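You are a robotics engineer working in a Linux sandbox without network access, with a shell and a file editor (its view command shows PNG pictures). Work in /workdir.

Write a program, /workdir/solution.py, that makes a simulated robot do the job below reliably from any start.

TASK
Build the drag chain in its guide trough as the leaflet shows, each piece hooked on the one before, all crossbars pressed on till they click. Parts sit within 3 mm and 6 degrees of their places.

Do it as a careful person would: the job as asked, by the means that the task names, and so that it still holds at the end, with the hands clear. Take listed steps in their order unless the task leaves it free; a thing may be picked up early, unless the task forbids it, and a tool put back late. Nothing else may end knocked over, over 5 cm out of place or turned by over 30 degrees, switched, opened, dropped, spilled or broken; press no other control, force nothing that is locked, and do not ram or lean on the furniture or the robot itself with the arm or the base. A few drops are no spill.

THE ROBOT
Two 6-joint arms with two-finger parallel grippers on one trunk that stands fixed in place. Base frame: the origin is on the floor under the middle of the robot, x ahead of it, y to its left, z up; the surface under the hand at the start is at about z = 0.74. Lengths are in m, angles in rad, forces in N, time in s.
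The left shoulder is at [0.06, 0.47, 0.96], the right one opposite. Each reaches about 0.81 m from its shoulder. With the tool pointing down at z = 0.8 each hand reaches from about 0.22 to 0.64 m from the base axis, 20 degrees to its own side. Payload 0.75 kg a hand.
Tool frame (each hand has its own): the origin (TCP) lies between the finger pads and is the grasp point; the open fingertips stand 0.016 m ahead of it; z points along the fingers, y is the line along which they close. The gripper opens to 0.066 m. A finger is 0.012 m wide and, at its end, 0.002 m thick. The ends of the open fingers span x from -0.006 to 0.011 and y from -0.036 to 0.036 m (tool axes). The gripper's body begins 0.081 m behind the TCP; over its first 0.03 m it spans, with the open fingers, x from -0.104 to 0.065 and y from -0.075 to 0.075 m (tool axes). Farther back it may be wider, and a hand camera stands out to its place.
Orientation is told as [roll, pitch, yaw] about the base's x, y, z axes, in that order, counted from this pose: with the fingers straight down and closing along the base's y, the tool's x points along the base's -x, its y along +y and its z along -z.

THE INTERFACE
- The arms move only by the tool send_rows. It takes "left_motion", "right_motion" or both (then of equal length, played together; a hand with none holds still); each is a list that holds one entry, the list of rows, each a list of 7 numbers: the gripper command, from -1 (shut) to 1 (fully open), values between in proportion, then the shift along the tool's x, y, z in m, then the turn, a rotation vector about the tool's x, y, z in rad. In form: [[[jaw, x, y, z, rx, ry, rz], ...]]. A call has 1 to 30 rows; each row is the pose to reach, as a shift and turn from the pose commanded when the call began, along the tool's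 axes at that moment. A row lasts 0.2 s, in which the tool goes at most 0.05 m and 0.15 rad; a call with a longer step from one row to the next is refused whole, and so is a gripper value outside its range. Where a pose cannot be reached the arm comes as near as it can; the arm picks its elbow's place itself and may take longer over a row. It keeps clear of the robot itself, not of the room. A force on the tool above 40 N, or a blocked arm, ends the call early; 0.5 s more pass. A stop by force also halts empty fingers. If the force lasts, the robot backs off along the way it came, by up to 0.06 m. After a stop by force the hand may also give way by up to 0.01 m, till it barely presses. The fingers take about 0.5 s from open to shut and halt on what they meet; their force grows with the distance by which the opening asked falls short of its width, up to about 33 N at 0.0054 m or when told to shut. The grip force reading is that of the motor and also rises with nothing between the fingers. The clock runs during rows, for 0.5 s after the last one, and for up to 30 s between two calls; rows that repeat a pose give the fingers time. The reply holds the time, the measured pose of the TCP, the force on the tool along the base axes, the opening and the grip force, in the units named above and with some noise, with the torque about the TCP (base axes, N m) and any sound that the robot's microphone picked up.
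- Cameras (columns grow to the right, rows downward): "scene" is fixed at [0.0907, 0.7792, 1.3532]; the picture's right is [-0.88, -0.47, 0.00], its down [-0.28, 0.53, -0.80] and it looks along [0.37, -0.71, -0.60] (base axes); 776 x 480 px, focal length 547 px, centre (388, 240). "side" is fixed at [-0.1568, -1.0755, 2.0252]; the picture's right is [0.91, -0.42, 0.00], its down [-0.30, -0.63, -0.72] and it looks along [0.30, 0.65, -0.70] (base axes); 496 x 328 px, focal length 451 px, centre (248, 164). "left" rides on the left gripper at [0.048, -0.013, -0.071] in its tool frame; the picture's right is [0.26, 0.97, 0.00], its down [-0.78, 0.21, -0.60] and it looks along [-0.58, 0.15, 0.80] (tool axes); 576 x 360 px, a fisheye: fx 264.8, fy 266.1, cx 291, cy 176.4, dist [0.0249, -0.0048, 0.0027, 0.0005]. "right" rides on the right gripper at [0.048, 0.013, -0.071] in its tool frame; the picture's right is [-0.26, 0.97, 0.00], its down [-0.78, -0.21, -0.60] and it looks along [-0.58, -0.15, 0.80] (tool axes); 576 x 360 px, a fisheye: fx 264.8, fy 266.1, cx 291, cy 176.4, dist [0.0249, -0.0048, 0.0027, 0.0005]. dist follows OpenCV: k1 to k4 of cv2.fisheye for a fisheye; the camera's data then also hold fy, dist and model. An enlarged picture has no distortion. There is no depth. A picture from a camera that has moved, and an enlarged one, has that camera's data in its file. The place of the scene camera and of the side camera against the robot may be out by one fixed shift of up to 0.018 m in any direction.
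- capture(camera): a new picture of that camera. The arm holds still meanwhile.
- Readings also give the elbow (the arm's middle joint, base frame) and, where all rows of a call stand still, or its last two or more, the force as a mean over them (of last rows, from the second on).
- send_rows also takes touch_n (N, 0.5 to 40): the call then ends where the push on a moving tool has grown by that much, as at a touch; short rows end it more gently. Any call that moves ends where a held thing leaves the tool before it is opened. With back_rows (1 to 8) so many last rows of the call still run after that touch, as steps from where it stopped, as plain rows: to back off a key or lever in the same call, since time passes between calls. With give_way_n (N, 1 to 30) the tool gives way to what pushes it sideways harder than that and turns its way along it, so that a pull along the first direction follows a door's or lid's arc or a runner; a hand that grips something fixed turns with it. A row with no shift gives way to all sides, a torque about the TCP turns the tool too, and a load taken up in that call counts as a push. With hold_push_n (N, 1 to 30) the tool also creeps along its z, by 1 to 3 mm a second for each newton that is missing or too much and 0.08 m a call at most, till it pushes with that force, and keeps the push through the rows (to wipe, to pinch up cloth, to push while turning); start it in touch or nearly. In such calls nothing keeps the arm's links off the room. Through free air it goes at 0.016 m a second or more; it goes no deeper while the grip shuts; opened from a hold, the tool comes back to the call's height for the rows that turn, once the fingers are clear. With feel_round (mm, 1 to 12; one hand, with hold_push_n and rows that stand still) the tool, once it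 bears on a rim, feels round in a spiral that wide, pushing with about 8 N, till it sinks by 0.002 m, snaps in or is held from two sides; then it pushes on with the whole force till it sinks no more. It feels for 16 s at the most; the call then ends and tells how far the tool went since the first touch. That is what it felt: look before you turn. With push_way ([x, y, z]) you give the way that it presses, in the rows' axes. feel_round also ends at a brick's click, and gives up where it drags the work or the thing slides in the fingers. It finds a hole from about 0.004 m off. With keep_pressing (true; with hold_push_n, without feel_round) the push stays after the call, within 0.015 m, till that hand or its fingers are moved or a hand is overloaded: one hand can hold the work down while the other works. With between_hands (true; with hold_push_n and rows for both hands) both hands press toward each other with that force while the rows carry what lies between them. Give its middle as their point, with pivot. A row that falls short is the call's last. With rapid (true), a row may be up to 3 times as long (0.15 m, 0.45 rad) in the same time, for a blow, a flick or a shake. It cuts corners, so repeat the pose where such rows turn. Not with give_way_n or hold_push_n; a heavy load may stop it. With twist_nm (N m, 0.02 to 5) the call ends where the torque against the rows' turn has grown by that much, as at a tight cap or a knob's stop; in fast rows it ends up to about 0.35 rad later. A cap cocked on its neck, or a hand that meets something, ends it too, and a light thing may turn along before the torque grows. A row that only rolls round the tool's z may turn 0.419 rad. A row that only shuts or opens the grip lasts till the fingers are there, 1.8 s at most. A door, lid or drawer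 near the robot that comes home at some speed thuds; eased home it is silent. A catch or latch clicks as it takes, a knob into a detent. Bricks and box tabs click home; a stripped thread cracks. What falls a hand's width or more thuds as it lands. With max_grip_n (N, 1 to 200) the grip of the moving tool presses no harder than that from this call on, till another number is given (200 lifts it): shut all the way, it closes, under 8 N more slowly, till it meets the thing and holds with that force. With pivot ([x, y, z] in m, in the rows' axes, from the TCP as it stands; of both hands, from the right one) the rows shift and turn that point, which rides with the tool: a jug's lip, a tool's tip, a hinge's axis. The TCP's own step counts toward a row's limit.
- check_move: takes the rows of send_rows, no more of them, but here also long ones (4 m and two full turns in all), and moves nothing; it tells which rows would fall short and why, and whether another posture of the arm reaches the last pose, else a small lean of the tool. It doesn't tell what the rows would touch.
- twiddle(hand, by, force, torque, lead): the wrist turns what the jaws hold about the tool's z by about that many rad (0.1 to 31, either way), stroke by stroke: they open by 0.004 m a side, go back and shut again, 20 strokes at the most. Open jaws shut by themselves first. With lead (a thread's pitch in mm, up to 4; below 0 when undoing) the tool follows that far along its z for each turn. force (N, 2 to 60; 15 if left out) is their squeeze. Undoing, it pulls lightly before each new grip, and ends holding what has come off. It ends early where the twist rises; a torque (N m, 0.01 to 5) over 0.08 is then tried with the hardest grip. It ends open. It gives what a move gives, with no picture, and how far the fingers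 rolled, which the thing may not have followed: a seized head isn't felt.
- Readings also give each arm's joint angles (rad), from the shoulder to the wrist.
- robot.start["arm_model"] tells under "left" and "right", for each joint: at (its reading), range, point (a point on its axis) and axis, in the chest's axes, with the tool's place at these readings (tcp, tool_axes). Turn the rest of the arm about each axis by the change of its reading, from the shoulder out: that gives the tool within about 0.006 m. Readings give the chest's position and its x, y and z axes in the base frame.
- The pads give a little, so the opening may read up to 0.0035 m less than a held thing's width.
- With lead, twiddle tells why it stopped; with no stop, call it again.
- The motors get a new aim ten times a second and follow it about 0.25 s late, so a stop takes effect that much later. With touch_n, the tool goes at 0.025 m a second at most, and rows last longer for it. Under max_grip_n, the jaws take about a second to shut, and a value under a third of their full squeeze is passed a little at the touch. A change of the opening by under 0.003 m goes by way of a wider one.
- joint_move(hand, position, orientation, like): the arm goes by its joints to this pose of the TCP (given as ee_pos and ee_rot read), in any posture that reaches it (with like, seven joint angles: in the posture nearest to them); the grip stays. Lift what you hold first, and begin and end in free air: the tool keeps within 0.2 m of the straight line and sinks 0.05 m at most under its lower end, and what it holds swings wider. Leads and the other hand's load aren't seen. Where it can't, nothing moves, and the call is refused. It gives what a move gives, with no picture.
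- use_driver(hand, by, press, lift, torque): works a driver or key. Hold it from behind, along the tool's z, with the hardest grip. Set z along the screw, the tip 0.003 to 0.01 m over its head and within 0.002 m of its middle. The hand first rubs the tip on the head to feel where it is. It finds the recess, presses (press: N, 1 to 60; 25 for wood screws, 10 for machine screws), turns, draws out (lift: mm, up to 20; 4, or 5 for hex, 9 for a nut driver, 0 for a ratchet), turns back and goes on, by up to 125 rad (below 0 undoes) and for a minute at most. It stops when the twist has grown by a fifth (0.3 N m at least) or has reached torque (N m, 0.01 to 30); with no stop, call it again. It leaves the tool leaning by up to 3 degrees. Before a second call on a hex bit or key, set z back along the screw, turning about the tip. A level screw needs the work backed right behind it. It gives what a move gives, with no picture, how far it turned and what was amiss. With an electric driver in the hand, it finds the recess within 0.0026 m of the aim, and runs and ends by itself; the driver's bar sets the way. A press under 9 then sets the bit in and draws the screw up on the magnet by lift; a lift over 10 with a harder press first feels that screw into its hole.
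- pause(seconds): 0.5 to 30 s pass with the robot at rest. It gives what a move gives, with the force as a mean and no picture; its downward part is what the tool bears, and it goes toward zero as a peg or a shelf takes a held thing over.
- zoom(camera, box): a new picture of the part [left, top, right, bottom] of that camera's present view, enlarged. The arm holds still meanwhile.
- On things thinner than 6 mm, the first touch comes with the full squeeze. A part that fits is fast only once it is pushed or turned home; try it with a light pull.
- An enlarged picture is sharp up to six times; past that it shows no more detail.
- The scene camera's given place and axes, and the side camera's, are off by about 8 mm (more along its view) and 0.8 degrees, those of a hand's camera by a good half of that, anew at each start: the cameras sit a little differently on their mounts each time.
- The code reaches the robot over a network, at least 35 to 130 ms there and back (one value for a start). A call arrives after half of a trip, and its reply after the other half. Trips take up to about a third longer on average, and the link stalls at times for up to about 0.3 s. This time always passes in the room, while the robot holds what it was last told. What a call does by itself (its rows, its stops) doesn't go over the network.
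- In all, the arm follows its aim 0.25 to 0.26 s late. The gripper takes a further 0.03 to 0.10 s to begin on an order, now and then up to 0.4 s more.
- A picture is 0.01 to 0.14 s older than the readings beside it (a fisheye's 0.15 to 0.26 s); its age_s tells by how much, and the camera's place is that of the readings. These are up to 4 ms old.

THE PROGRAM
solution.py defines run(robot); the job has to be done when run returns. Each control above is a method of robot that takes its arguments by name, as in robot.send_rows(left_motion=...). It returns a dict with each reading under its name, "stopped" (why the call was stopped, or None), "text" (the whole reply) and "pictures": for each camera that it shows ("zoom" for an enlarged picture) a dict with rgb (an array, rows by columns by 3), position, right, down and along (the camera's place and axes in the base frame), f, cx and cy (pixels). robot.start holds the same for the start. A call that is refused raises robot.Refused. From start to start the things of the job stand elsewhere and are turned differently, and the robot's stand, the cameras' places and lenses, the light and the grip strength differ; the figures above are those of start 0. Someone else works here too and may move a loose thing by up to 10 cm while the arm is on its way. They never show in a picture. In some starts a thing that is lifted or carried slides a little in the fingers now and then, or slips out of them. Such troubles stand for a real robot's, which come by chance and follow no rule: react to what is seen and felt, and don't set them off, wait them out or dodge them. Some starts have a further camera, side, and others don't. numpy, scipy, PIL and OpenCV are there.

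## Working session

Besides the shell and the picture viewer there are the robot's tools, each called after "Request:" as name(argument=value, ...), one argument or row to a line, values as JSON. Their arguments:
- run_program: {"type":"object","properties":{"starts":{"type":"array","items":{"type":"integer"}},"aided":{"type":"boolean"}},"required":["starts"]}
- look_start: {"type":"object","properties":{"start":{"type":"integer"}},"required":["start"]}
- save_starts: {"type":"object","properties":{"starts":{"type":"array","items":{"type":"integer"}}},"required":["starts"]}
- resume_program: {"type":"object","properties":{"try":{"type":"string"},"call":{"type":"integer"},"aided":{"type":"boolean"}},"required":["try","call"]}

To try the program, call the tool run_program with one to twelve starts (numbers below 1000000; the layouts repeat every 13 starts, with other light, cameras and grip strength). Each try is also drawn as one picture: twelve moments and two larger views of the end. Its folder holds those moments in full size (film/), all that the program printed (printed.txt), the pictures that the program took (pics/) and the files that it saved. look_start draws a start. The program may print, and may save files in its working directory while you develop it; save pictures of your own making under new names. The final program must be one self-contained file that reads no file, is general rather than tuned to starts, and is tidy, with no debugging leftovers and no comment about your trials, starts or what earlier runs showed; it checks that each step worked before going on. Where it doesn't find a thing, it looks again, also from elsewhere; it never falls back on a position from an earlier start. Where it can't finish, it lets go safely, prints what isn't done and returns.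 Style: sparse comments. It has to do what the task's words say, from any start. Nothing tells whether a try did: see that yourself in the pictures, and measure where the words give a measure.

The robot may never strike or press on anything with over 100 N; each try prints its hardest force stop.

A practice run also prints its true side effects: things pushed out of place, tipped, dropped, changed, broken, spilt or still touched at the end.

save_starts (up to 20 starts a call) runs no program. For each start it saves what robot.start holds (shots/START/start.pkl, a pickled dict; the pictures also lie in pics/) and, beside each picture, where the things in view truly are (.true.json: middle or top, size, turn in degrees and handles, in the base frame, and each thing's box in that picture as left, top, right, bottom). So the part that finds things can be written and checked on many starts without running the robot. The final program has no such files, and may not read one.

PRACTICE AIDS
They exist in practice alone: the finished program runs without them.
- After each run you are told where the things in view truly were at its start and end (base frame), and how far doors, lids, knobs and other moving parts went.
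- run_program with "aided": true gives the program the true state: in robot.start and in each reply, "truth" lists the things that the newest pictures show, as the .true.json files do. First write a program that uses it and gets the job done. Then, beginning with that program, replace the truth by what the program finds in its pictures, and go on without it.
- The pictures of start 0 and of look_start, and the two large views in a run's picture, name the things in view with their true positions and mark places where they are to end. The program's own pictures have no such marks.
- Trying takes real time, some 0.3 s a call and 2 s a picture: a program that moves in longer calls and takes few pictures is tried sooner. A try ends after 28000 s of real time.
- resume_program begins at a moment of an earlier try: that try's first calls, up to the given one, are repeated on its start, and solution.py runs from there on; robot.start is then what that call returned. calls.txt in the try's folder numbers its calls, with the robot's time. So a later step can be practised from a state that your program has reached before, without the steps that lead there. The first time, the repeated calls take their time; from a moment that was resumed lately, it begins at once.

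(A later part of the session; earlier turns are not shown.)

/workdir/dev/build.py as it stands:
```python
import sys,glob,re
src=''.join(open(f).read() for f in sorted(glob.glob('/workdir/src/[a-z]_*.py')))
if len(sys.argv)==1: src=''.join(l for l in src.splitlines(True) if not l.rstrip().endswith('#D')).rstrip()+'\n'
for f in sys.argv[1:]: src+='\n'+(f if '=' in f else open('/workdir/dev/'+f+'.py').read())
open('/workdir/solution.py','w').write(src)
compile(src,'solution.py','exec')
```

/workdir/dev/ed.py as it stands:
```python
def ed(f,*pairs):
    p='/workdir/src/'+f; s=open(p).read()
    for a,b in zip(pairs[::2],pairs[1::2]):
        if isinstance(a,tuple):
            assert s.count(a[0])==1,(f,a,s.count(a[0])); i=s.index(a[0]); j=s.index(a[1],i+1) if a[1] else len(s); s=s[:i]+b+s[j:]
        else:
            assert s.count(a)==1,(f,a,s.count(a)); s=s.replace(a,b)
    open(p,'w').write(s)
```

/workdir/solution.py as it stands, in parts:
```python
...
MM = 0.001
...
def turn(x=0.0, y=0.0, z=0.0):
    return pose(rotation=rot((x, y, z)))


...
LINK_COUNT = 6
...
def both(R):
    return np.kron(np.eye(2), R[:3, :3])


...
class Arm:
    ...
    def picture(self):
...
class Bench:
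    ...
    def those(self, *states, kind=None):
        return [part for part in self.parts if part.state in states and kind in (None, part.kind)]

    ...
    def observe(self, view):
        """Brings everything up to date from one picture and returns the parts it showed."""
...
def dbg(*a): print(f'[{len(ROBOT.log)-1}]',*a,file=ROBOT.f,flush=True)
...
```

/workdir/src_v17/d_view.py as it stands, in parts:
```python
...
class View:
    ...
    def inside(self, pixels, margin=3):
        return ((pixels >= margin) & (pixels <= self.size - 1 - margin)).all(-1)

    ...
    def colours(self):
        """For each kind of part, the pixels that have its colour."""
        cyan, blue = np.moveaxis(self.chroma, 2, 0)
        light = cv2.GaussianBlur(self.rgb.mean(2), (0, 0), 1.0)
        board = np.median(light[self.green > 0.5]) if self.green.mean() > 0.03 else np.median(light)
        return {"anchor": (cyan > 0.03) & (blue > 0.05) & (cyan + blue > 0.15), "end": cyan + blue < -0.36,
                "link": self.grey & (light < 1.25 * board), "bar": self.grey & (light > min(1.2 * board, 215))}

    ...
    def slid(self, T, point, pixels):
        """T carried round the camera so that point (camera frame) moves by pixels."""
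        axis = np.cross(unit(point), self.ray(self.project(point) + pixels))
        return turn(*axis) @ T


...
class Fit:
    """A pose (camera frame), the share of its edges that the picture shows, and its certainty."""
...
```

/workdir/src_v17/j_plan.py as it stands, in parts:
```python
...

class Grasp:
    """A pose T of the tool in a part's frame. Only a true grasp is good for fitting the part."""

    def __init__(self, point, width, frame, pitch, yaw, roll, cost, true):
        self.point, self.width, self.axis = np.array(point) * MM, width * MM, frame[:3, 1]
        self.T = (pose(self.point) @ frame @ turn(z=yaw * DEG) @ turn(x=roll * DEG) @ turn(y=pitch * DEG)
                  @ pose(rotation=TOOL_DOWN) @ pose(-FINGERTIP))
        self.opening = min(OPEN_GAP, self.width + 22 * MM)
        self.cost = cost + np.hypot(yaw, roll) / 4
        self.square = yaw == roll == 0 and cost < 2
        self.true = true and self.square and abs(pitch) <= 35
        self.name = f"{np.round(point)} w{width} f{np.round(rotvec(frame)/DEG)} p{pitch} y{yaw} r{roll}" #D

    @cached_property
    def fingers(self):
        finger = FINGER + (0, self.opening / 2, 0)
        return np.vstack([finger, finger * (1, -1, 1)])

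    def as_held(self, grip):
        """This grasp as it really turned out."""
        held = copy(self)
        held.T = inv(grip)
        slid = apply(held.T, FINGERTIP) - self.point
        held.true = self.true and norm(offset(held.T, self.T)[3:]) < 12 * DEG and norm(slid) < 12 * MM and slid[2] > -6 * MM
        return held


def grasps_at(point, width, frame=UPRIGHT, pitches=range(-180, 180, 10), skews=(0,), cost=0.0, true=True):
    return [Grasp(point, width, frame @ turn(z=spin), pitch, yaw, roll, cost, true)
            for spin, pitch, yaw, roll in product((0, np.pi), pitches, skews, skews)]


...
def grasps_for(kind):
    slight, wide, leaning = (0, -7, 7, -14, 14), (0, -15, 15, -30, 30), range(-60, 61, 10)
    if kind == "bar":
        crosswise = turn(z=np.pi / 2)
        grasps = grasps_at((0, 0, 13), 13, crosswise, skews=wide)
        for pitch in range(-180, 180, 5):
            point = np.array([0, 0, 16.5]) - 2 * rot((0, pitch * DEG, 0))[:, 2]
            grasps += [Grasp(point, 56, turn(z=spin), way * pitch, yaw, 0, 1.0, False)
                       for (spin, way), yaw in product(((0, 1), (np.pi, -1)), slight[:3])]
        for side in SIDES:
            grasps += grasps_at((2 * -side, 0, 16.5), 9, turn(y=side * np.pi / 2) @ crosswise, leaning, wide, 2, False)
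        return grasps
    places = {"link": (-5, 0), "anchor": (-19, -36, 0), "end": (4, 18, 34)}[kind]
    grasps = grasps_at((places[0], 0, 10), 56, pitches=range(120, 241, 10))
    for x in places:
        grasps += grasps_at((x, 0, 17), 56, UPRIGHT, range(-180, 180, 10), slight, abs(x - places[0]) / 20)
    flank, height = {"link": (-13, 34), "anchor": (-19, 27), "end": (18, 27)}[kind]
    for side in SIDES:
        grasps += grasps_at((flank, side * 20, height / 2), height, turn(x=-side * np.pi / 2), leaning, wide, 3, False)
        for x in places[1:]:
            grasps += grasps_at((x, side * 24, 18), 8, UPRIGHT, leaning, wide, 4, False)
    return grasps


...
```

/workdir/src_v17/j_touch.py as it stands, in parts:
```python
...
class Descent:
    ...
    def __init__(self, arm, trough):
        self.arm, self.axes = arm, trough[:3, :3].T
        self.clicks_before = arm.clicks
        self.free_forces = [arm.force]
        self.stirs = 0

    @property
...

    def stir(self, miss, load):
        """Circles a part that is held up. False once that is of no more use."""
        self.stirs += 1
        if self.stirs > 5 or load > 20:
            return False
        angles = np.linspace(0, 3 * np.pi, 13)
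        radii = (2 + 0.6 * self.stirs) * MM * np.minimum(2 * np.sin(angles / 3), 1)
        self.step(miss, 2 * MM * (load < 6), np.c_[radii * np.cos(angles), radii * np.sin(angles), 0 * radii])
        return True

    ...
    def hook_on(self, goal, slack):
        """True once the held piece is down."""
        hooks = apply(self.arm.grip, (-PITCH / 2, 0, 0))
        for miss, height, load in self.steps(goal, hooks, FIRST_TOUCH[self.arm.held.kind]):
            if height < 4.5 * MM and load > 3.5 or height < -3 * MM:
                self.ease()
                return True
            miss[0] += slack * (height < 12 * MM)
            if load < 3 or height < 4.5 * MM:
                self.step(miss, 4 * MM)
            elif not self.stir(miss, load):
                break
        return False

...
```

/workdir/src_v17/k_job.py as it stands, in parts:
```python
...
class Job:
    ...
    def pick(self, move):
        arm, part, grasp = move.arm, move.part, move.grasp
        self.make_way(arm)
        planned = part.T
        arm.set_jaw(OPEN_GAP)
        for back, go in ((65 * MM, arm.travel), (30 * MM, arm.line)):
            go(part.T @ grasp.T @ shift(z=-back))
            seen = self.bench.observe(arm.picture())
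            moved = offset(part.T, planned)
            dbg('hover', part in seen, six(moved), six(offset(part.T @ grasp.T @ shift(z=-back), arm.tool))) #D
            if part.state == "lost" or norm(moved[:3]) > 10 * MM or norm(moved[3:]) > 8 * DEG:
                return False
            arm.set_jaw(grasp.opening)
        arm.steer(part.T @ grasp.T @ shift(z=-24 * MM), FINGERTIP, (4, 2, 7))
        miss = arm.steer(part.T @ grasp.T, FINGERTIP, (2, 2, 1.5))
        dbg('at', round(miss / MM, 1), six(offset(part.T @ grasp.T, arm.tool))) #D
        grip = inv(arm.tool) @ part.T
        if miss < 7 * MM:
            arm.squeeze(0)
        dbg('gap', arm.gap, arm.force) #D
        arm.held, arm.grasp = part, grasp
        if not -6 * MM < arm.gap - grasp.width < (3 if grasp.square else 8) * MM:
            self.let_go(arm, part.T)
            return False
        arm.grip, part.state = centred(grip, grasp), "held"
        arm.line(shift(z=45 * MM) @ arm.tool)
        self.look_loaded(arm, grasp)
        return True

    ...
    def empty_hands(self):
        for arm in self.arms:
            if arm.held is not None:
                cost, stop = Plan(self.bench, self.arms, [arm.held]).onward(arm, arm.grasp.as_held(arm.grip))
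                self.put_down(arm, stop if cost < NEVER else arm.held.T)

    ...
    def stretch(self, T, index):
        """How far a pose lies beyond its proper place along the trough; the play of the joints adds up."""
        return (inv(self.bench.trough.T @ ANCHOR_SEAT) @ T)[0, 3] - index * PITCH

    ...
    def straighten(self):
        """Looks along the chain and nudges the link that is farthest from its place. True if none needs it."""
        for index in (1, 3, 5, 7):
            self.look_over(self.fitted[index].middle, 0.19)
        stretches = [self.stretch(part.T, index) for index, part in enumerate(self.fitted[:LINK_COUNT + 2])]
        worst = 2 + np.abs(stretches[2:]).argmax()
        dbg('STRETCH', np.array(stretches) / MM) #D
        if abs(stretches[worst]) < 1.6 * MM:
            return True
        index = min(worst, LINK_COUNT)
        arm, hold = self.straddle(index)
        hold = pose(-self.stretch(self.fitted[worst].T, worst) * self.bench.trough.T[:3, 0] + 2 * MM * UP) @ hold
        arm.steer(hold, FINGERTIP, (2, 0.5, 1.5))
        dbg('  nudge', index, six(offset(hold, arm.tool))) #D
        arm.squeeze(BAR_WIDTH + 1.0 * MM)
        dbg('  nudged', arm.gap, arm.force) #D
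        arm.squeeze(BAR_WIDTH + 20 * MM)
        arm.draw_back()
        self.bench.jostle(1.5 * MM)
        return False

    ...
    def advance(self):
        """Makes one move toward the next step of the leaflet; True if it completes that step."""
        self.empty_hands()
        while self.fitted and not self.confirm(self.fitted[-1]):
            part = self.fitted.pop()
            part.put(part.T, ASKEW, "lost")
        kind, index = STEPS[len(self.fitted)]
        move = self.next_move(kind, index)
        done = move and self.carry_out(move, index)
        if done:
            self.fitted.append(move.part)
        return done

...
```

```bash
cd /workdir && cat src/b_shape.py src/c_models.py src/d_view.py
```

```text
# ---------------------------------------------------------------- shapes

class Shape:
    """Points along a body's edges, and convex solids that tell what it hides. Built in mm."""

    def __init__(self, spacing=1.5):
        self.spacing = spacing
        self.rows, self.solids, self.hulls = [], [], []

    def edge(self, a, b, normal1, normal2, bevel):
        count = max(1, int(round(norm(b - a) / self.spacing)))
        core = -bevel * (normal1 + normal2) / (1 + normal1 @ normal2)
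        for s in (np.arange(count) + 0.5) / count:
            self.rows.append([*(a + s * (b - a) + core) * MM, *unit(b - a), *normal1, *normal2, bevel * MM])

    def loft(self, base, top, bevel=0.3, edges=True, solid=True, hole=False):
        """A body between two outlines with matching corners."""
        base, top = np.array(base, float), np.array(top, float)
        area = np.cross(base, np.roll(base, -1, 0)).sum(0)
        if area @ (top.mean(0) - base.mean(0)) < 0:
            base, top, area = base[::-1], top[::-1], -area
        cap = unit(area)
        sides = unit(np.cross(np.roll(base, -1, 0) - top, np.roll(top, -1, 0) - base))
        if hole:
            sides = -sides
        for i in range(len(base) if edges else 0):
            j = (i + 1) % len(base)
            self.edge(base[i], base[j], -cap, sides[i], bevel)
            self.edge(top[i], top[j], cap, sides[i], bevel)
            if sides[i - 1] @ (base[j] - base[i]) < -1e-6:
                self.edge(base[i], top[i], sides[i - 1], sides[i], bevel)
        if solid and not hole:
            normals = np.vstack([sides, cap, -cap])
            self.solids.append(np.c_[normals, dot(normals, np.vstack([base, top[0], base[0]])) * MM])
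            self.hulls.append(np.vstack([base, top]) * MM)

    def prism(self, outline, axis, low, high, **options):
        outline = np.array(outline, float)
        self.loft(np.insert(outline, axis, low, 1), np.insert(outline, axis, high, 1), **options)

    def box(self, xs, ys, zs, **options):
        self.prism([(xs[0], ys[0]), (xs[1], ys[0]), (xs[1], ys[1]), (xs[0], ys[1])], 2, *zs, **options)

    def done(self):
        rows = np.array(self.rows)
        self.points, self.tangents, self.normal1, self.normal2 = (rows[:, i:i + 3] for i in (0, 3, 6, 9))
        self.bevel = rows[:, 12]
        self.sharp = dot(self.normal1, self.normal2) < 0.8
        self.planes = np.vstack(self.solids)
        self.first_plane = np.cumsum([0] + [len(s) for s in self.solids[:-1]])
        self.corners = np.vstack(self.hulls)
        self.middle = (self.corners.min(0) + self.corners.max(0)) / 2
        self.radius = norm(self.corners - self.middle).max()
        return self

    def outline(self, eye, every=1):
        """Edge points that face the eye: places, outward directions, and which are silhouettes."""
        sight = eye - self.points
        front1, front2 = dot(sight, self.normal1) > 0, dot(sight, self.normal2) > 0
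        rim = front1 != front2
        index = np.flatnonzero(rim | (front1 & self.sharp))[::every]
        rim = rim[index]
        ridge = unit(self.normal1[index] + self.normal2[index])
        out = unit(np.cross(self.tangents[index], sight[index]))
        out *= np.where(dot(out, ridge) < 0, -1, 1)[:, None]
        points = self.points[index] + self.bevel[index, None] * np.where(rim[:, None], out, ridge)
        probes = self.points[index] + (1.42 * self.bevel[index, None] + 0.1 * MM) * ridge
        seen = ~self.hides(probes, eye)
        return points[seen], out[seen], rim[seen]

    def hides(self, points, eye, margin=0.0):
        hidden = np.zeros(len(points), bool)
        sight = unit(points - eye)
        near = np.flatnonzero(norm(np.cross(sight, self.middle - eye)) < self.radius + margin)
        if len(near):
            normals, reach = self.planes[:, :3], self.planes[:, 3] + margin
            start = (normals @ points[near].T - reach[:, None]).astype(np.float32)
            slope = (normals @ eye - reach).astype(np.float32)[:, None] - start
            slope[slope == 0] = 1e-12
            crossing = -start / slope
            enter = np.maximum.reduceat(np.where(slope < 0, crossing, 0), self.first_plane)
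            leave = np.minimum.reduceat(np.where(slope > 0, crossing, 1), self.first_plane)
            hidden[near] = (np.maximum(enter, 0) < np.minimum(leave, 1)).any(0)
        return hidden


def arc(u, v, radius, first, last, count):
    angles = np.radians(np.linspace(first, last, count))
    return list(zip(u + radius * np.cos(angles), v + radius * np.sin(angles)))


def circle(u, v, radius):
    return arc(u, v, radius, 0, 337.5, 16)


def lattice(xs, ys, zs):
    return np.array(list(product(xs, ys, zs))) * MM


# Chain pieces: x runs from the hooks to the studs, z up from the underside.

PITCH = 50 * MM
BAR_WIDTH = 13 * MM
LINK_COUNT = 6
ANCHOR_SEAT = shift(-172 * MM, 0, 6 * MM)
BAR_SEAT = shift(z=15 * MM)
BAR_UNDERSIDE = np.array([0, 0, 12]) * MM
BOARD_LOW, BOARD_HIGH = np.array([-0.39, -0.167]), np.array([0.39, 0.143])
BOARD_THICKNESS = 10 * MM
TABLE_FRONT = -0.202
TROUGH_HALF = np.array([228, 34.5]) * MM
FINGERTIP = np.array([5, 0, 16]) * MM
SIDES = (1, -1)


def add_body(shape, walls, floor, thickness, holes=()):
    for side in SIDES:
        shape.box(walls, (side * 19.75, side * 28), (0, 27))
    shape.box(floor, (-20.5, 20.5), (0, thickness))
    for x in holes:
        shape.prism(circle(x, 0, 3.65), 2, 0, thickness, hole=True, bevel=0.1)


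def add_studs(shape):
    for side in SIDES:
        shape.prism([(7, 0), *arc(25, 17, 17, -90, 90, 11), (7, 34)], 1, side * 19.75, side * 23.4)
        shape.prism(circle(25, 17, 4.9), 1, side * 22.5, side * 28)


def add_hooks(shape):
    nose = arc(-25, 17, 17, 90, 234, 9)
    slot = [(-33.4, 2.5), (-30.4, 7.5), *arc(-25, 17, 5.4, 180, 0, 9), (-19.6, 5), (-17.6, 0)]
    for side in SIDES:
        span = (side * 24.2, side * 28)
        shape.prism([(-7, 0), (-7, 34), *nose, *slot], 1, *span, solid=False)
        shape.box((-19.6, -7), span, (0, 34), edges=False)
        shape.prism([(-30.4, 33), *nose[2:], (-30.4, 6)], 1, *span, edges=False)
        shape.prism([(-30.4, 22.4), (-19.6, 22.4), (-19.6, 34), (-25, 34), (-30.4, 33)], 1, *span, edges=False)


def make_link():
    shape = Shape()
    add_body(shape, (-7, 7), (-7, 16), 3.7)
    add_studs(shape)
    add_hooks(shape)
    return shape.done()


def make_anchor():
    shape = Shape()
    add_body(shape, (-45.2, 7), (-45.2, 7), 4.7, holes=(-33.2, -14.2))
    add_studs(shape)
    return shape.done()


def make_end():
    shape = Shape()
    add_body(shape, (-7, 42.2), (-7, 42.2), 4.7, holes=(12.1, 30.2))
    add_hooks(shape)
    return shape.done()


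def make_bar():
    shape = Shape(0.8)
    shape.box((-6.5, 6.5), (-28, 28), (12, 21), bevel=0.9)
    for side in SIDES:
        leg = [(15, 0), (16.8, 0), (19.15, 2.8), (19.15, 13), (15, 13)]
        shape.prism([(side * y, z) for y, z in leg], 0, -6.5, 6.5, bevel=0.1)
    return shape.done()


def make_trough():
    shape = Shape(5.0)
    shape.box((-228, 228), (-34.4, 34.4), (0, 6))
    for side in SIDES:
        wall = [(29, 6), (35, 6), (35, 12.3), (33.1, 15), (30.9, 15), (29, 12.3)]
        shape.prism([(side * y, z) for y, z in wall], 0, -228, 228, bevel=0.2)
    shape.spacing = 1.0
    shape.box((-228, -221), (-29, 29), (6, 20), bevel=0.6)
    for x in (-205.2, -186.2):
        shape.prism(circle(x, 0, 2.9), 2, 6.2, 18.5, bevel=0.7)
    return shape.done()


def make_board():
    """Its one hull is the label, the only part of it that is not green."""
    shape = Shape(2.5)
    shape.box(*np.c_[BOARD_LOW, BOARD_HIGH] / MM, (-BOARD_THICKNESS / MM, 0), bevel=1.0)
    shape.done().hulls = [lattice((-381, -279), (-164, -152), (0,))]
    return shape


def make_fingers(gap):
    shape = Shape(1.0)
    tip = np.array([(0, 0, 16), (10, 0, 16), (10, 1.6, 16), (0, 1.6, 16)])
    taper = np.array([(-13.3, 3.7, -36.5), (3.3, 3.7, -36.5), (7.3, 16.3, -36.5), (-9, 20, -36.5)])
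    for side in SIDES:
        flip, place = np.array([1, side, 1]), (0, gap / MM / 2, 0)
        shape.loft((tip + 2.4 * taper + place) * flip, (tip + place) * flip, bevel=0.1)
        shape.box((0, 30), side * (place[1] + np.array([3, 40])), (-75, -38), edges=False)
    return shape.done()


SHAPES = {"anchor": make_anchor(), "link": make_link(), "end": make_end(), "bar": make_bar()}
TROUGH, BOARD = make_trough(), make_board()
FINGER = np.vstack([lattice((-1, 5, 11), (0, 3), (16,)), lattice((-4, 4, 12), (1, 7), (8,)),
                    lattice((-8, 2, 13), (2, 12), (-2,)), lattice((-13, 1, 15), (3, 18), (-14,)),
                    lattice((-17, 20), (5, 27), (-30,)), lattice((-24, 28), (7, 38), (-50,))])
PALM = np.vstack([lattice((-30, 30), (-75, -50, 50, 75), (-81,)), lattice((0,), (-75, 75), (-81,)),
                  lattice((-104, -80, -55), (-35, 0, 35), (-92,)), lattice((65,), (-35, 0, 35), (-62,))])
PALM_WAKE = np.vstack([PALM - (0, 0, back * MM) for back in (0, 35, 70, 100)])
STAND_FRONT, STAND_TOP = 0.185, 0.85
HAND = np.vstack([lattice((-1, 11), (-36, 36), (16,)), PALM])


# ---------------------------------------------------------------- pictures

SLIDE_LIMIT = 60
LENIENCY = {"anchor": 0.0, "end": 0.0, "link": 0.08, "bar": -0.05}


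class View:
    """An undistorted picture and the camera's pose as the robot tells it."""

    def __init__(self, picture):
        self.rgb = np.ascontiguousarray(picture["rgb"], np.uint8)
        self.f = picture["f"]
        self.centre = np.array([picture["cx"], picture["cy"]]) - 0.5
        axes = np.array([picture["right"], picture["down"], picture["along"]]).T
        self.told = pose(picture["position"], Rotation.from_matrix(axes).as_matrix())
        self.size = np.array(self.rgb.shape[1::-1])
        self.tone = cv2.GaussianBlur(16 * np.sqrt(self.rgb.astype(np.float32) + 8), (0, 0), 0.8)
        self.block([])

    def project(self, points):
        return self.f * points[..., :2] / np.maximum(points[..., 2:], 1e-3) + self.centre

    def ray(self, pixel):
        return unit(np.r_[(np.asarray(pixel) - self.centre) / self.f, 1.0])

    def inside(self, pixels, margin=3):
        return ((pixels >= margin) & (pixels <= self.size - 1 - margin)).all(-1)

    def sample(self, image, pixels):
        pixels = pixels.astype(np.float32)
        return cv2.remap(image, pixels[..., 0], pixels[..., 1], cv2.INTER_LINEAR, borderMode=cv2.BORDER_REPLICATE)

    def visible(self, shape, T, others=(), every=1):
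        """Edge points of a shape at T (camera frame): places, pixels, pixel normals, silhouette flags."""
        points, out, rim = shape.outline(inv(T)[:3, 3], every)
        points, out = apply(T, points), out @ T[:3, :3].T
        keep = (points[:, 2] > 0.02) & self.inside(self.project(points))
        points, out, rim = points[keep], out[keep], rim[keep]
        for other, place, margin in [*others, *self.blockers]:
            back = inv(place)
            keep = ~other.hides(apply(back, points), back[:3, 3], margin)
            points, out, rim = points[keep], out[keep], rim[keep]
        return points, self.project(points), unit(out[:, :2]), rim

    def edges_near(self, pixels, normals, reach, count=4):
        """Distances along each normal to the strongest like-directed edges, and their strengths."""
        steps = np.arange(-reach - 2, reach + 3)
        line = pixels[:, None] + steps[:, None] * normals[:, None]
        side = 1.5 * normals[:, None, ::-1] * (1, -1)
        left, mid, right = (self.sample(self.tone, line + k * side) for k in (-1, 0, 1))
        profile = (left + mid + right) / 3
        across = norm(profile[:, 2:] - profile[:, :-2]) / 2
        along = norm(left - right)[:, 2:-2] / 3
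        return crests(across, steps[2:-2], along < 0.6 * across[:, 1:-1], count)

    @property
    def pose(self):
        return self.arm.place(self.q) @ self.arm.camera

    @cached_property
    def chroma(self):
        r, g, b = np.moveaxis(cv2.GaussianBlur(self.rgb.astype(np.float32), (0, 0), 1.0) + 6, 2, 0)
        return np.dstack([(g - r) / (g + r), (b - g) / (b + g)])

    @cached_property
    def green(self):
        share = np.minimum(self.chroma[..., 0], (self.chroma[..., 0] - 1.5 * self.chroma[..., 1]) / 2)
        return np.clip((share - 0.03) / 0.06, 0, 1)

    @cached_property
    def grey(self):
        return (np.abs(self.chroma - (0, 0.02)) < 0.07).all(-1)

    @cached_property
    def colours(self):
        """For each kind of part, the pixels that have its colour."""
        cyan, blue = np.moveaxis(self.chroma, 2, 0)
        light = cv2.GaussianBlur(self.rgb.mean(2), (0, 0), 1.0)
        board = np.median(light[self.green > 0.5]) if self.green.mean() > 0.03 else np.median(light)
        return {"anchor": (cyan > 0.03) & (blue > 0.05) & (cyan + blue > 0.15), "end": cyan + blue < -0.36,
                "link": self.grey & (light < 1.25 * board), "bar": self.grey & (light > min(1.2 * board, 215))}

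    def merit(self, kind, fit, trust=0.0):
        """A fit's score, lessened down to the share `trust` where the picture lacks the part's colour."""
        if kind not in self.colours or not fit.score:
            return fit.score
        inside = self.cover([(SHAPES[kind], fit.T)], -1) & (self.clear > 0)
        own, filled = (mask[inside].sum() / (inside.sum() + 1) for mask in (self.colours[kind], self.colours[kind] | self.grey))
        return fit.score * max(trust, min(1, own / 0.3) * min(1, filled / 0.8)) + LENIENCY[kind]

    def stands_out(self, kind, T, others):
        """False where the part's colour runs on beyond its outline, as it does on paper."""
        body = [(SHAPES[kind], T)]
        ring = self.cover(body, 10) & ~self.cover(body + [other[:2] for other in others], 3) & (self.clear > 0)
        return self.colours[kind][ring].sum() < (0.2 if kind == "bar" else 0.5) * ring.sum()

    def share(self, shape, T, others=()):
        """How much of a shape's outline is in plain sight."""
        if not self.inside(self.project(apply(T, shape.corners))).any():
            return 0.0
        return len(self.visible(shape, T, others, 4)[0]) / max(len(shape.outline(inv(T)[:3, 3], 4)[0]), 1)

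    def ground(self, pixel, height):
        """The point at this height that a pixel shows."""
        eye = self.pose
        ray = eye[:3, :3] @ self.ray(pixel)
        return eye[:3, 3] + ray * (height - eye[2, 3]) / min(ray[2], -0.02)

    def block(self, blockers):
        """Sets the (shape, pose, margin) bodies that hide part of the picture."""
        self.blockers = blockers
        self.clear = np.float32(~self.cover([blocker[:2] for blocker in blockers], 6))

    def cover(self, bodies, grow=0):
        """The pixels that these (shape, pose) pairs take up."""
        mask = np.zeros(self.rgb.shape[:2], np.uint8)
        for shape, T in bodies:
            for hull in shape.hulls:
                points = apply(T, hull)
                if points[:, 2].max() > 0.02:
                    cv2.fillConvexPoly(mask, cv2.convexHull(np.int32(np.round(self.project(points)))), 1)
        kernel = np.ones((2 * abs(grow) + 1,) * 2, np.uint8)
        return (cv2.dilate if grow > 0 else cv2.erode)(mask, kernel) > 0

    @cached_property
    def edge_maps(self):
        """At half size, for eight directions: how near a clear edge of that direction is."""
        small = cv2.resize(self.tone, None, fx=0.5, fy=0.5, interpolation=cv2.INTER_AREA)
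        gx, gy = cv2.Sobel(small, -1, 1, 0) / 12, cv2.Sobel(small, -1, 0, 1) / 12
        xx, yy, xy = dot(gx, gx), dot(gy, gy), dot(gx, gy)
        angle, size = 0.5 * np.arctan2(2 * xy, xx - yy), np.sqrt(xx + yy)
        grid = np.dstack(np.meshgrid(np.arange(size.shape[1]), np.arange(size.shape[0])))
        across = np.dstack([np.cos(angle), np.sin(angle)])
        crest = clarity(size) * (size >= np.maximum(self.sample(size, grid + across), self.sample(size, grid - across)))
        maps = []
        for k in range(8):
            layer = (crest * np.cos(angle - k * np.pi / 8) ** 20).astype(np.float32)
            layer = cv2.GaussianBlur(cv2.dilate(layer, np.ones((3, 3))), (0, 0), 1.0)
            maps.append(np.pad(layer, SLIDE_LIMIT))
        return np.array(maps)

    def slide(self, pixels, normals, rim, reach):
        """The shift of these edge pixels, within reach, that matches the picture best; and how well."""
        r = int(min(reach / 2, SLIDE_LIMIT - 1))
        layers = np.round(np.arctan2(normals[:, 1], normals[:, 0]) * 8 / np.pi).astype(int) % 8
        corners = np.round(pixels / 2 - 0.25).astype(int) + SLIDE_LIMIT - r
        trust = np.where(rim, 1.0, 0.4).tolist()
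        total = np.zeros((2 * r + 1, 2 * r + 1), np.float32)
        for k, (u, v), w in zip(layers.tolist(), corners.tolist(), trust):
            total += w * self.edge_maps[k, v:v + 2 * r + 1, u:u + 2 * r + 1]
        v, u = np.unravel_index(total.argmax(), total.shape)
        return 2.0 * np.array([u - r, v - r]), total[v, u] / max(sum(trust), 1)

    def slid(self, T, point, pixels):
        """T carried round the camera so that point (camera frame) moves by pixels."""
        axis = np.cross(unit(point), self.ray(self.project(point) + pixels))
        return turn(*axis) @ T


def crests(profile, places, valid, count):
    """The highest peaks of each row: where they lie and how high they are."""
    a, b, c = profile[:, :-2], profile[:, 1:-1], profile[:, 2:]
    height = np.where((b >= a) & (b > c) & valid, b, 0)
    best = np.argsort(-height, axis=1)[:, :count]
    places = places + np.clip(0.5 * (a - c) / np.minimum(a - 2 * b + c, -1e-6), -1, 1)
    return np.take_along_axis(places, best, 1), np.take_along_axis(height, best, 1)


def clarity(strength):
    excess = np.maximum(strength - 1.5, 0)
    return excess / (excess + 4)


class Fit:
    """A pose (camera frame), the share of its edges that the picture shows, and its certainty."""

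    def __init__(self, T, score=0.0, count=0, information=None):
        self.T, self.score, self.count = T, score, count
        self.information = np.zeros((6, 6)) if information is None else information


def slopes(view, points, normals, origin):
    """How far each edge pixel moves along its normal for a step of the body about origin."""
    along = np.c_[normals, -dot(normals, points[:, :2]) / points[:, 2]] * (view.f / points[:, 2:])
    return np.c_[along, np.cross(points - origin, along)]


def belief(place_sd, turn_sd, axes=None):
    """Information matrix for a pose known to these deviations along the given axes."""
    axes = np.eye(3) if axes is None else axes[:3, :3]
    weights = np.r_[np.ones(3) / np.square(place_sd), np.ones(3) / np.square(turn_sd)]
    both = np.kron(np.eye(2), axes)
    return both @ np.diag(weights) @ both.T


def refine(view, shape, T, prior, reaches=(10, 5, 3), others=(), expected=None, every=1):
    """Moves T till the shape's edges lie on the picture's; prior ties it to expected."""
    expected = T if expected is None else expected
    fit = Fit(T)
    for reach in reaches:
        points, pixels, normals, rim = view.visible(shape, T, others, every)
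        if len(points) < 12:
            return Fit(T)
        places, strengths = view.edges_near(pixels, normals, reach)
        clear = clarity(strengths)
        trust = np.where(rim, 1.0, 0.5)
        body = apply(inv(T), points)
        for spread in np.geomspace(0.6 * reach, max(0.2 * reach, 0.8), 5):
            points = apply(T, body)
            misses = places - dot(view.project(points) - pixels, normals)[:, None]
            votes = clear * np.exp(-0.5 * (misses / spread) ** 2)
            votes *= (trust / (votes.sum(1) + 0.25))[:, None]
            J = slopes(view, points, normals, T[:3, 3])
            scale = every / (2.0 * spread) ** 2
            information = scale * (J.T * votes.sum(1)) @ J
            pull = scale * J.T @ (votes * misses).sum(1) + prior @ offset(expected, T)
            T = nudged(T, np.linalg.solve(information + prior, pull))
        hits = (clear * np.exp(-0.5 * (misses / 1.3) ** 2)).max(1)
        fit = Fit(T, hits @ trust / trust.sum(), len(points) * every, information)
    return fit
```

```bash
cd /workdir && cat > /tmp/e.py <<'E'
exec(open('/workdir/dev/ed.py').read())
ed('j_plan.py',
'''class Grasp:
''','''MAKESHIFT = 2.0


class Grasp:
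''',
'yaw == roll == 0 and cost < 2','yaw == roll == 0 and cost < MAKESHIFT',
'''            grasps += grasps_at((2 * -side, 0, 16.5), 9, turn(y=side * np.pi / 2) @ crosswise, leaning, wide, 2, False)
''','''            frame = turn(y=side * np.pi / 2) @ crosswise
            grasps += grasps_at((2 * -side, 0, 16.5), 9, frame, leaning, wide, MAKESHIFT)
''',
'''        grasps += grasps_at((flank, side * 20, height / 2), height, turn(x=-side * np.pi / 2), leaning, wide, 3, False)
''','''        frame = turn(x=-side * np.pi / 2)
        grasps += grasps_at((flank, side * 20, height / 2), height, frame, leaning, wide, MAKESHIFT + 1)
''',
'leaning, wide, 4, False)','leaning, wide, MAKESHIFT + 2)',
'skews=(0,), cost=0.0, true=True):','skews=(0,), cost=0.0):',
'pitch, yaw, roll, cost, true)\n            for spin','pitch, yaw, roll, cost)\n            for spin',
'pitch, yaw, roll, cost, true):','pitch, yaw, roll, cost, true=True):',
'way * pitch, yaw, 0, 1.0, False)','way * pitch, yaw, 0, 1.0, true=False)')
ed('j_touch.py',
'        self.stirs = 0\n','        self.stirs, self.stuck_at = 0, np.inf\n',
'''    def stir(self, miss, load):
        """Circles a part that is held up. False once that is of no more use."""
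        self.stirs += 1
''','''    def stir(self, miss, height, load):
        """Circles a part that is held up. False once that is of no more use."""
        if height < self.stuck_at - 6 * MM:
            self.stirs, self.stuck_at = 0, height
        self.stirs += 1
''',
'''            elif not self.stir(miss, load):
                break''','''            elif not self.stir(miss, height, load):
                break''',
'''            elif not self.stir(miss, load):
                return False''','''            elif not self.stir(miss, height, load):
                return False''')
ed('k_job.py',
'''            seen = self.bench.observe(arm.picture())
''','''            self.bench.observe(arm.picture())
''',
"dbg('hover', part in seen, ","dbg('hover', part.state, ",
'''        stretches = [self.stretch(part.T, index) for index, part in enumerate(self.fitted[:LINK_COUNT + 2])]
''','''        stretches = np.array([self.stretch(part.T, index) for index, part in enumerate(self.fitted[:LINK_COUNT + 2])])
        stretches -= stretches[0] / 2
''',
'-self.stretch(self.fitted[worst].T, worst) * self','-stretches[worst] * self',
'''        self.empty_hands()
        while self.fitted and''','''        self.empty_hands()
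        for part in set(self.bench.those("fitted")) - set(self.fitted):
            part.state = "loose"
        while self.fitted and''')
ed('d_view.py',
('    def slid(self, T, point, pixels):','def crests'),'\n',
'''    both = np.kron(np.eye(2), axes)
    return both @ np.diag(weights) @ both.T''','''    return both(axes) @ np.diag(weights) @ both(axes).T''')
E
python3 /tmp/e.py && python3 dev/build.py && python3 - <<'E'
import ast,re,collections
s=open('/workdir/solution.py').read(); t=ast.parse(s)
names=set()
for n in ast.walk(t):
    if isinstance(n,(ast.FunctionDef,ast.ClassDef)): names.add(n.name)
    if isinstance(n,ast.Name) and isinstance(n.ctx,ast.Store): names.add(n.id)
    if isinstance(n,ast.Attribute) and isinstance(n.ctx,ast.Store): names.add(n.attr)
loads=collections.Counter()
for n in ast.walk(t):
    if isinstance(n,ast.Name) and isinstance(n.ctx,ast.Load): loads[n.id]+=1
    if isinstance(n,ast.Attribute) and isinstance(n.ctx,ast.Load): loads[n.attr]+=1
print([n for n in names if not loads[n]])
for f in ast.walk(t):
    if isinstance(f,ast.FunctionDef):
        st={n.id for n in ast.walk(f) if isinstance(n,ast.Name) and isinstance(n.ctx,ast.Store)}|{a.arg for a in f.args.args}
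        ld={n.id for n in ast.walk(f) if isinstance(n,ast.Name) and isinstance(n.ctx,ast.Load)}
        u=st-ld-{'_','self'}
        if u: print(f.name,u)
print(len(s.splitlines()),[ (i+1,len(l)) for i,l in enumerate(s.splitlines()) if len(l)>120])
print(re.findall('expected=\S*',s))
E
python3 dev/build.py hook
```

```text
['_', '__init__']
outline {'every'}
1867 [(391, 128), (998, 121), (1187, 124), (1269, 121), (1756, 121), (1812, 121)]
['expected=None,']<stdin>:20: SyntaxWarning: invalid escape sequence '\S'
```

```bash
cd /workdir && cat > /tmp/e.py <<'E'
exec(open('/workdir/dev/ed.py').read())
ed('d_view.py',
'''reaches=(10, 5, 3), others=(), expected=None, every=1):
    """Moves T till the shape's edges lie on the picture's; prior ties it to expected."""
    expected = T if expected is None else expected
    fit = Fit(T)
''','''reaches, others=(), every=1):
    """Moves T till the shape's edges lie on the picture's; prior ties it to where it began."""
    expected, fit = T, Fit(T)
''',
'''        own, filled = (mask[inside].sum() / (inside.sum() + 1) for mask in (self.colours[kind], self.colours[kind] | self.grey))
''','''        masks = self.colours[kind], self.colours[kind] | self.grey
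        own, filled = (mask[inside].sum() / (inside.sum() + 1) for mask in masks)
''')
E
python3 /tmp/e.py && python3 dev/build.py && awk 'length>120' solution.py; python3 dev/build.py hook
```

```text
        return [(thing.shape, back @ thing.T, 0.0) for thing in [self.board, self.trough, *self.those("loose", "fitted")]
        held.true = self.true and norm(offset(held.T, self.T)[3:]) < 12 * DEG and norm(slid) < 12 * MM and slid[2] > -6 * MM
                           + 6 * np.maximum(0.65 - freedom, 0) + 100 * np.maximum(0.28 - freedom, 0) + NEVER * (room < 0)
                move = Plan(bench, self.arms, [part], self.seat(kind, index) if part.kind == kind else None).first_move()
                  if step >= len(self.fitted) or self.fitted[step].doubts > 1 or not self.sits(self.fitted[step], index)]
```

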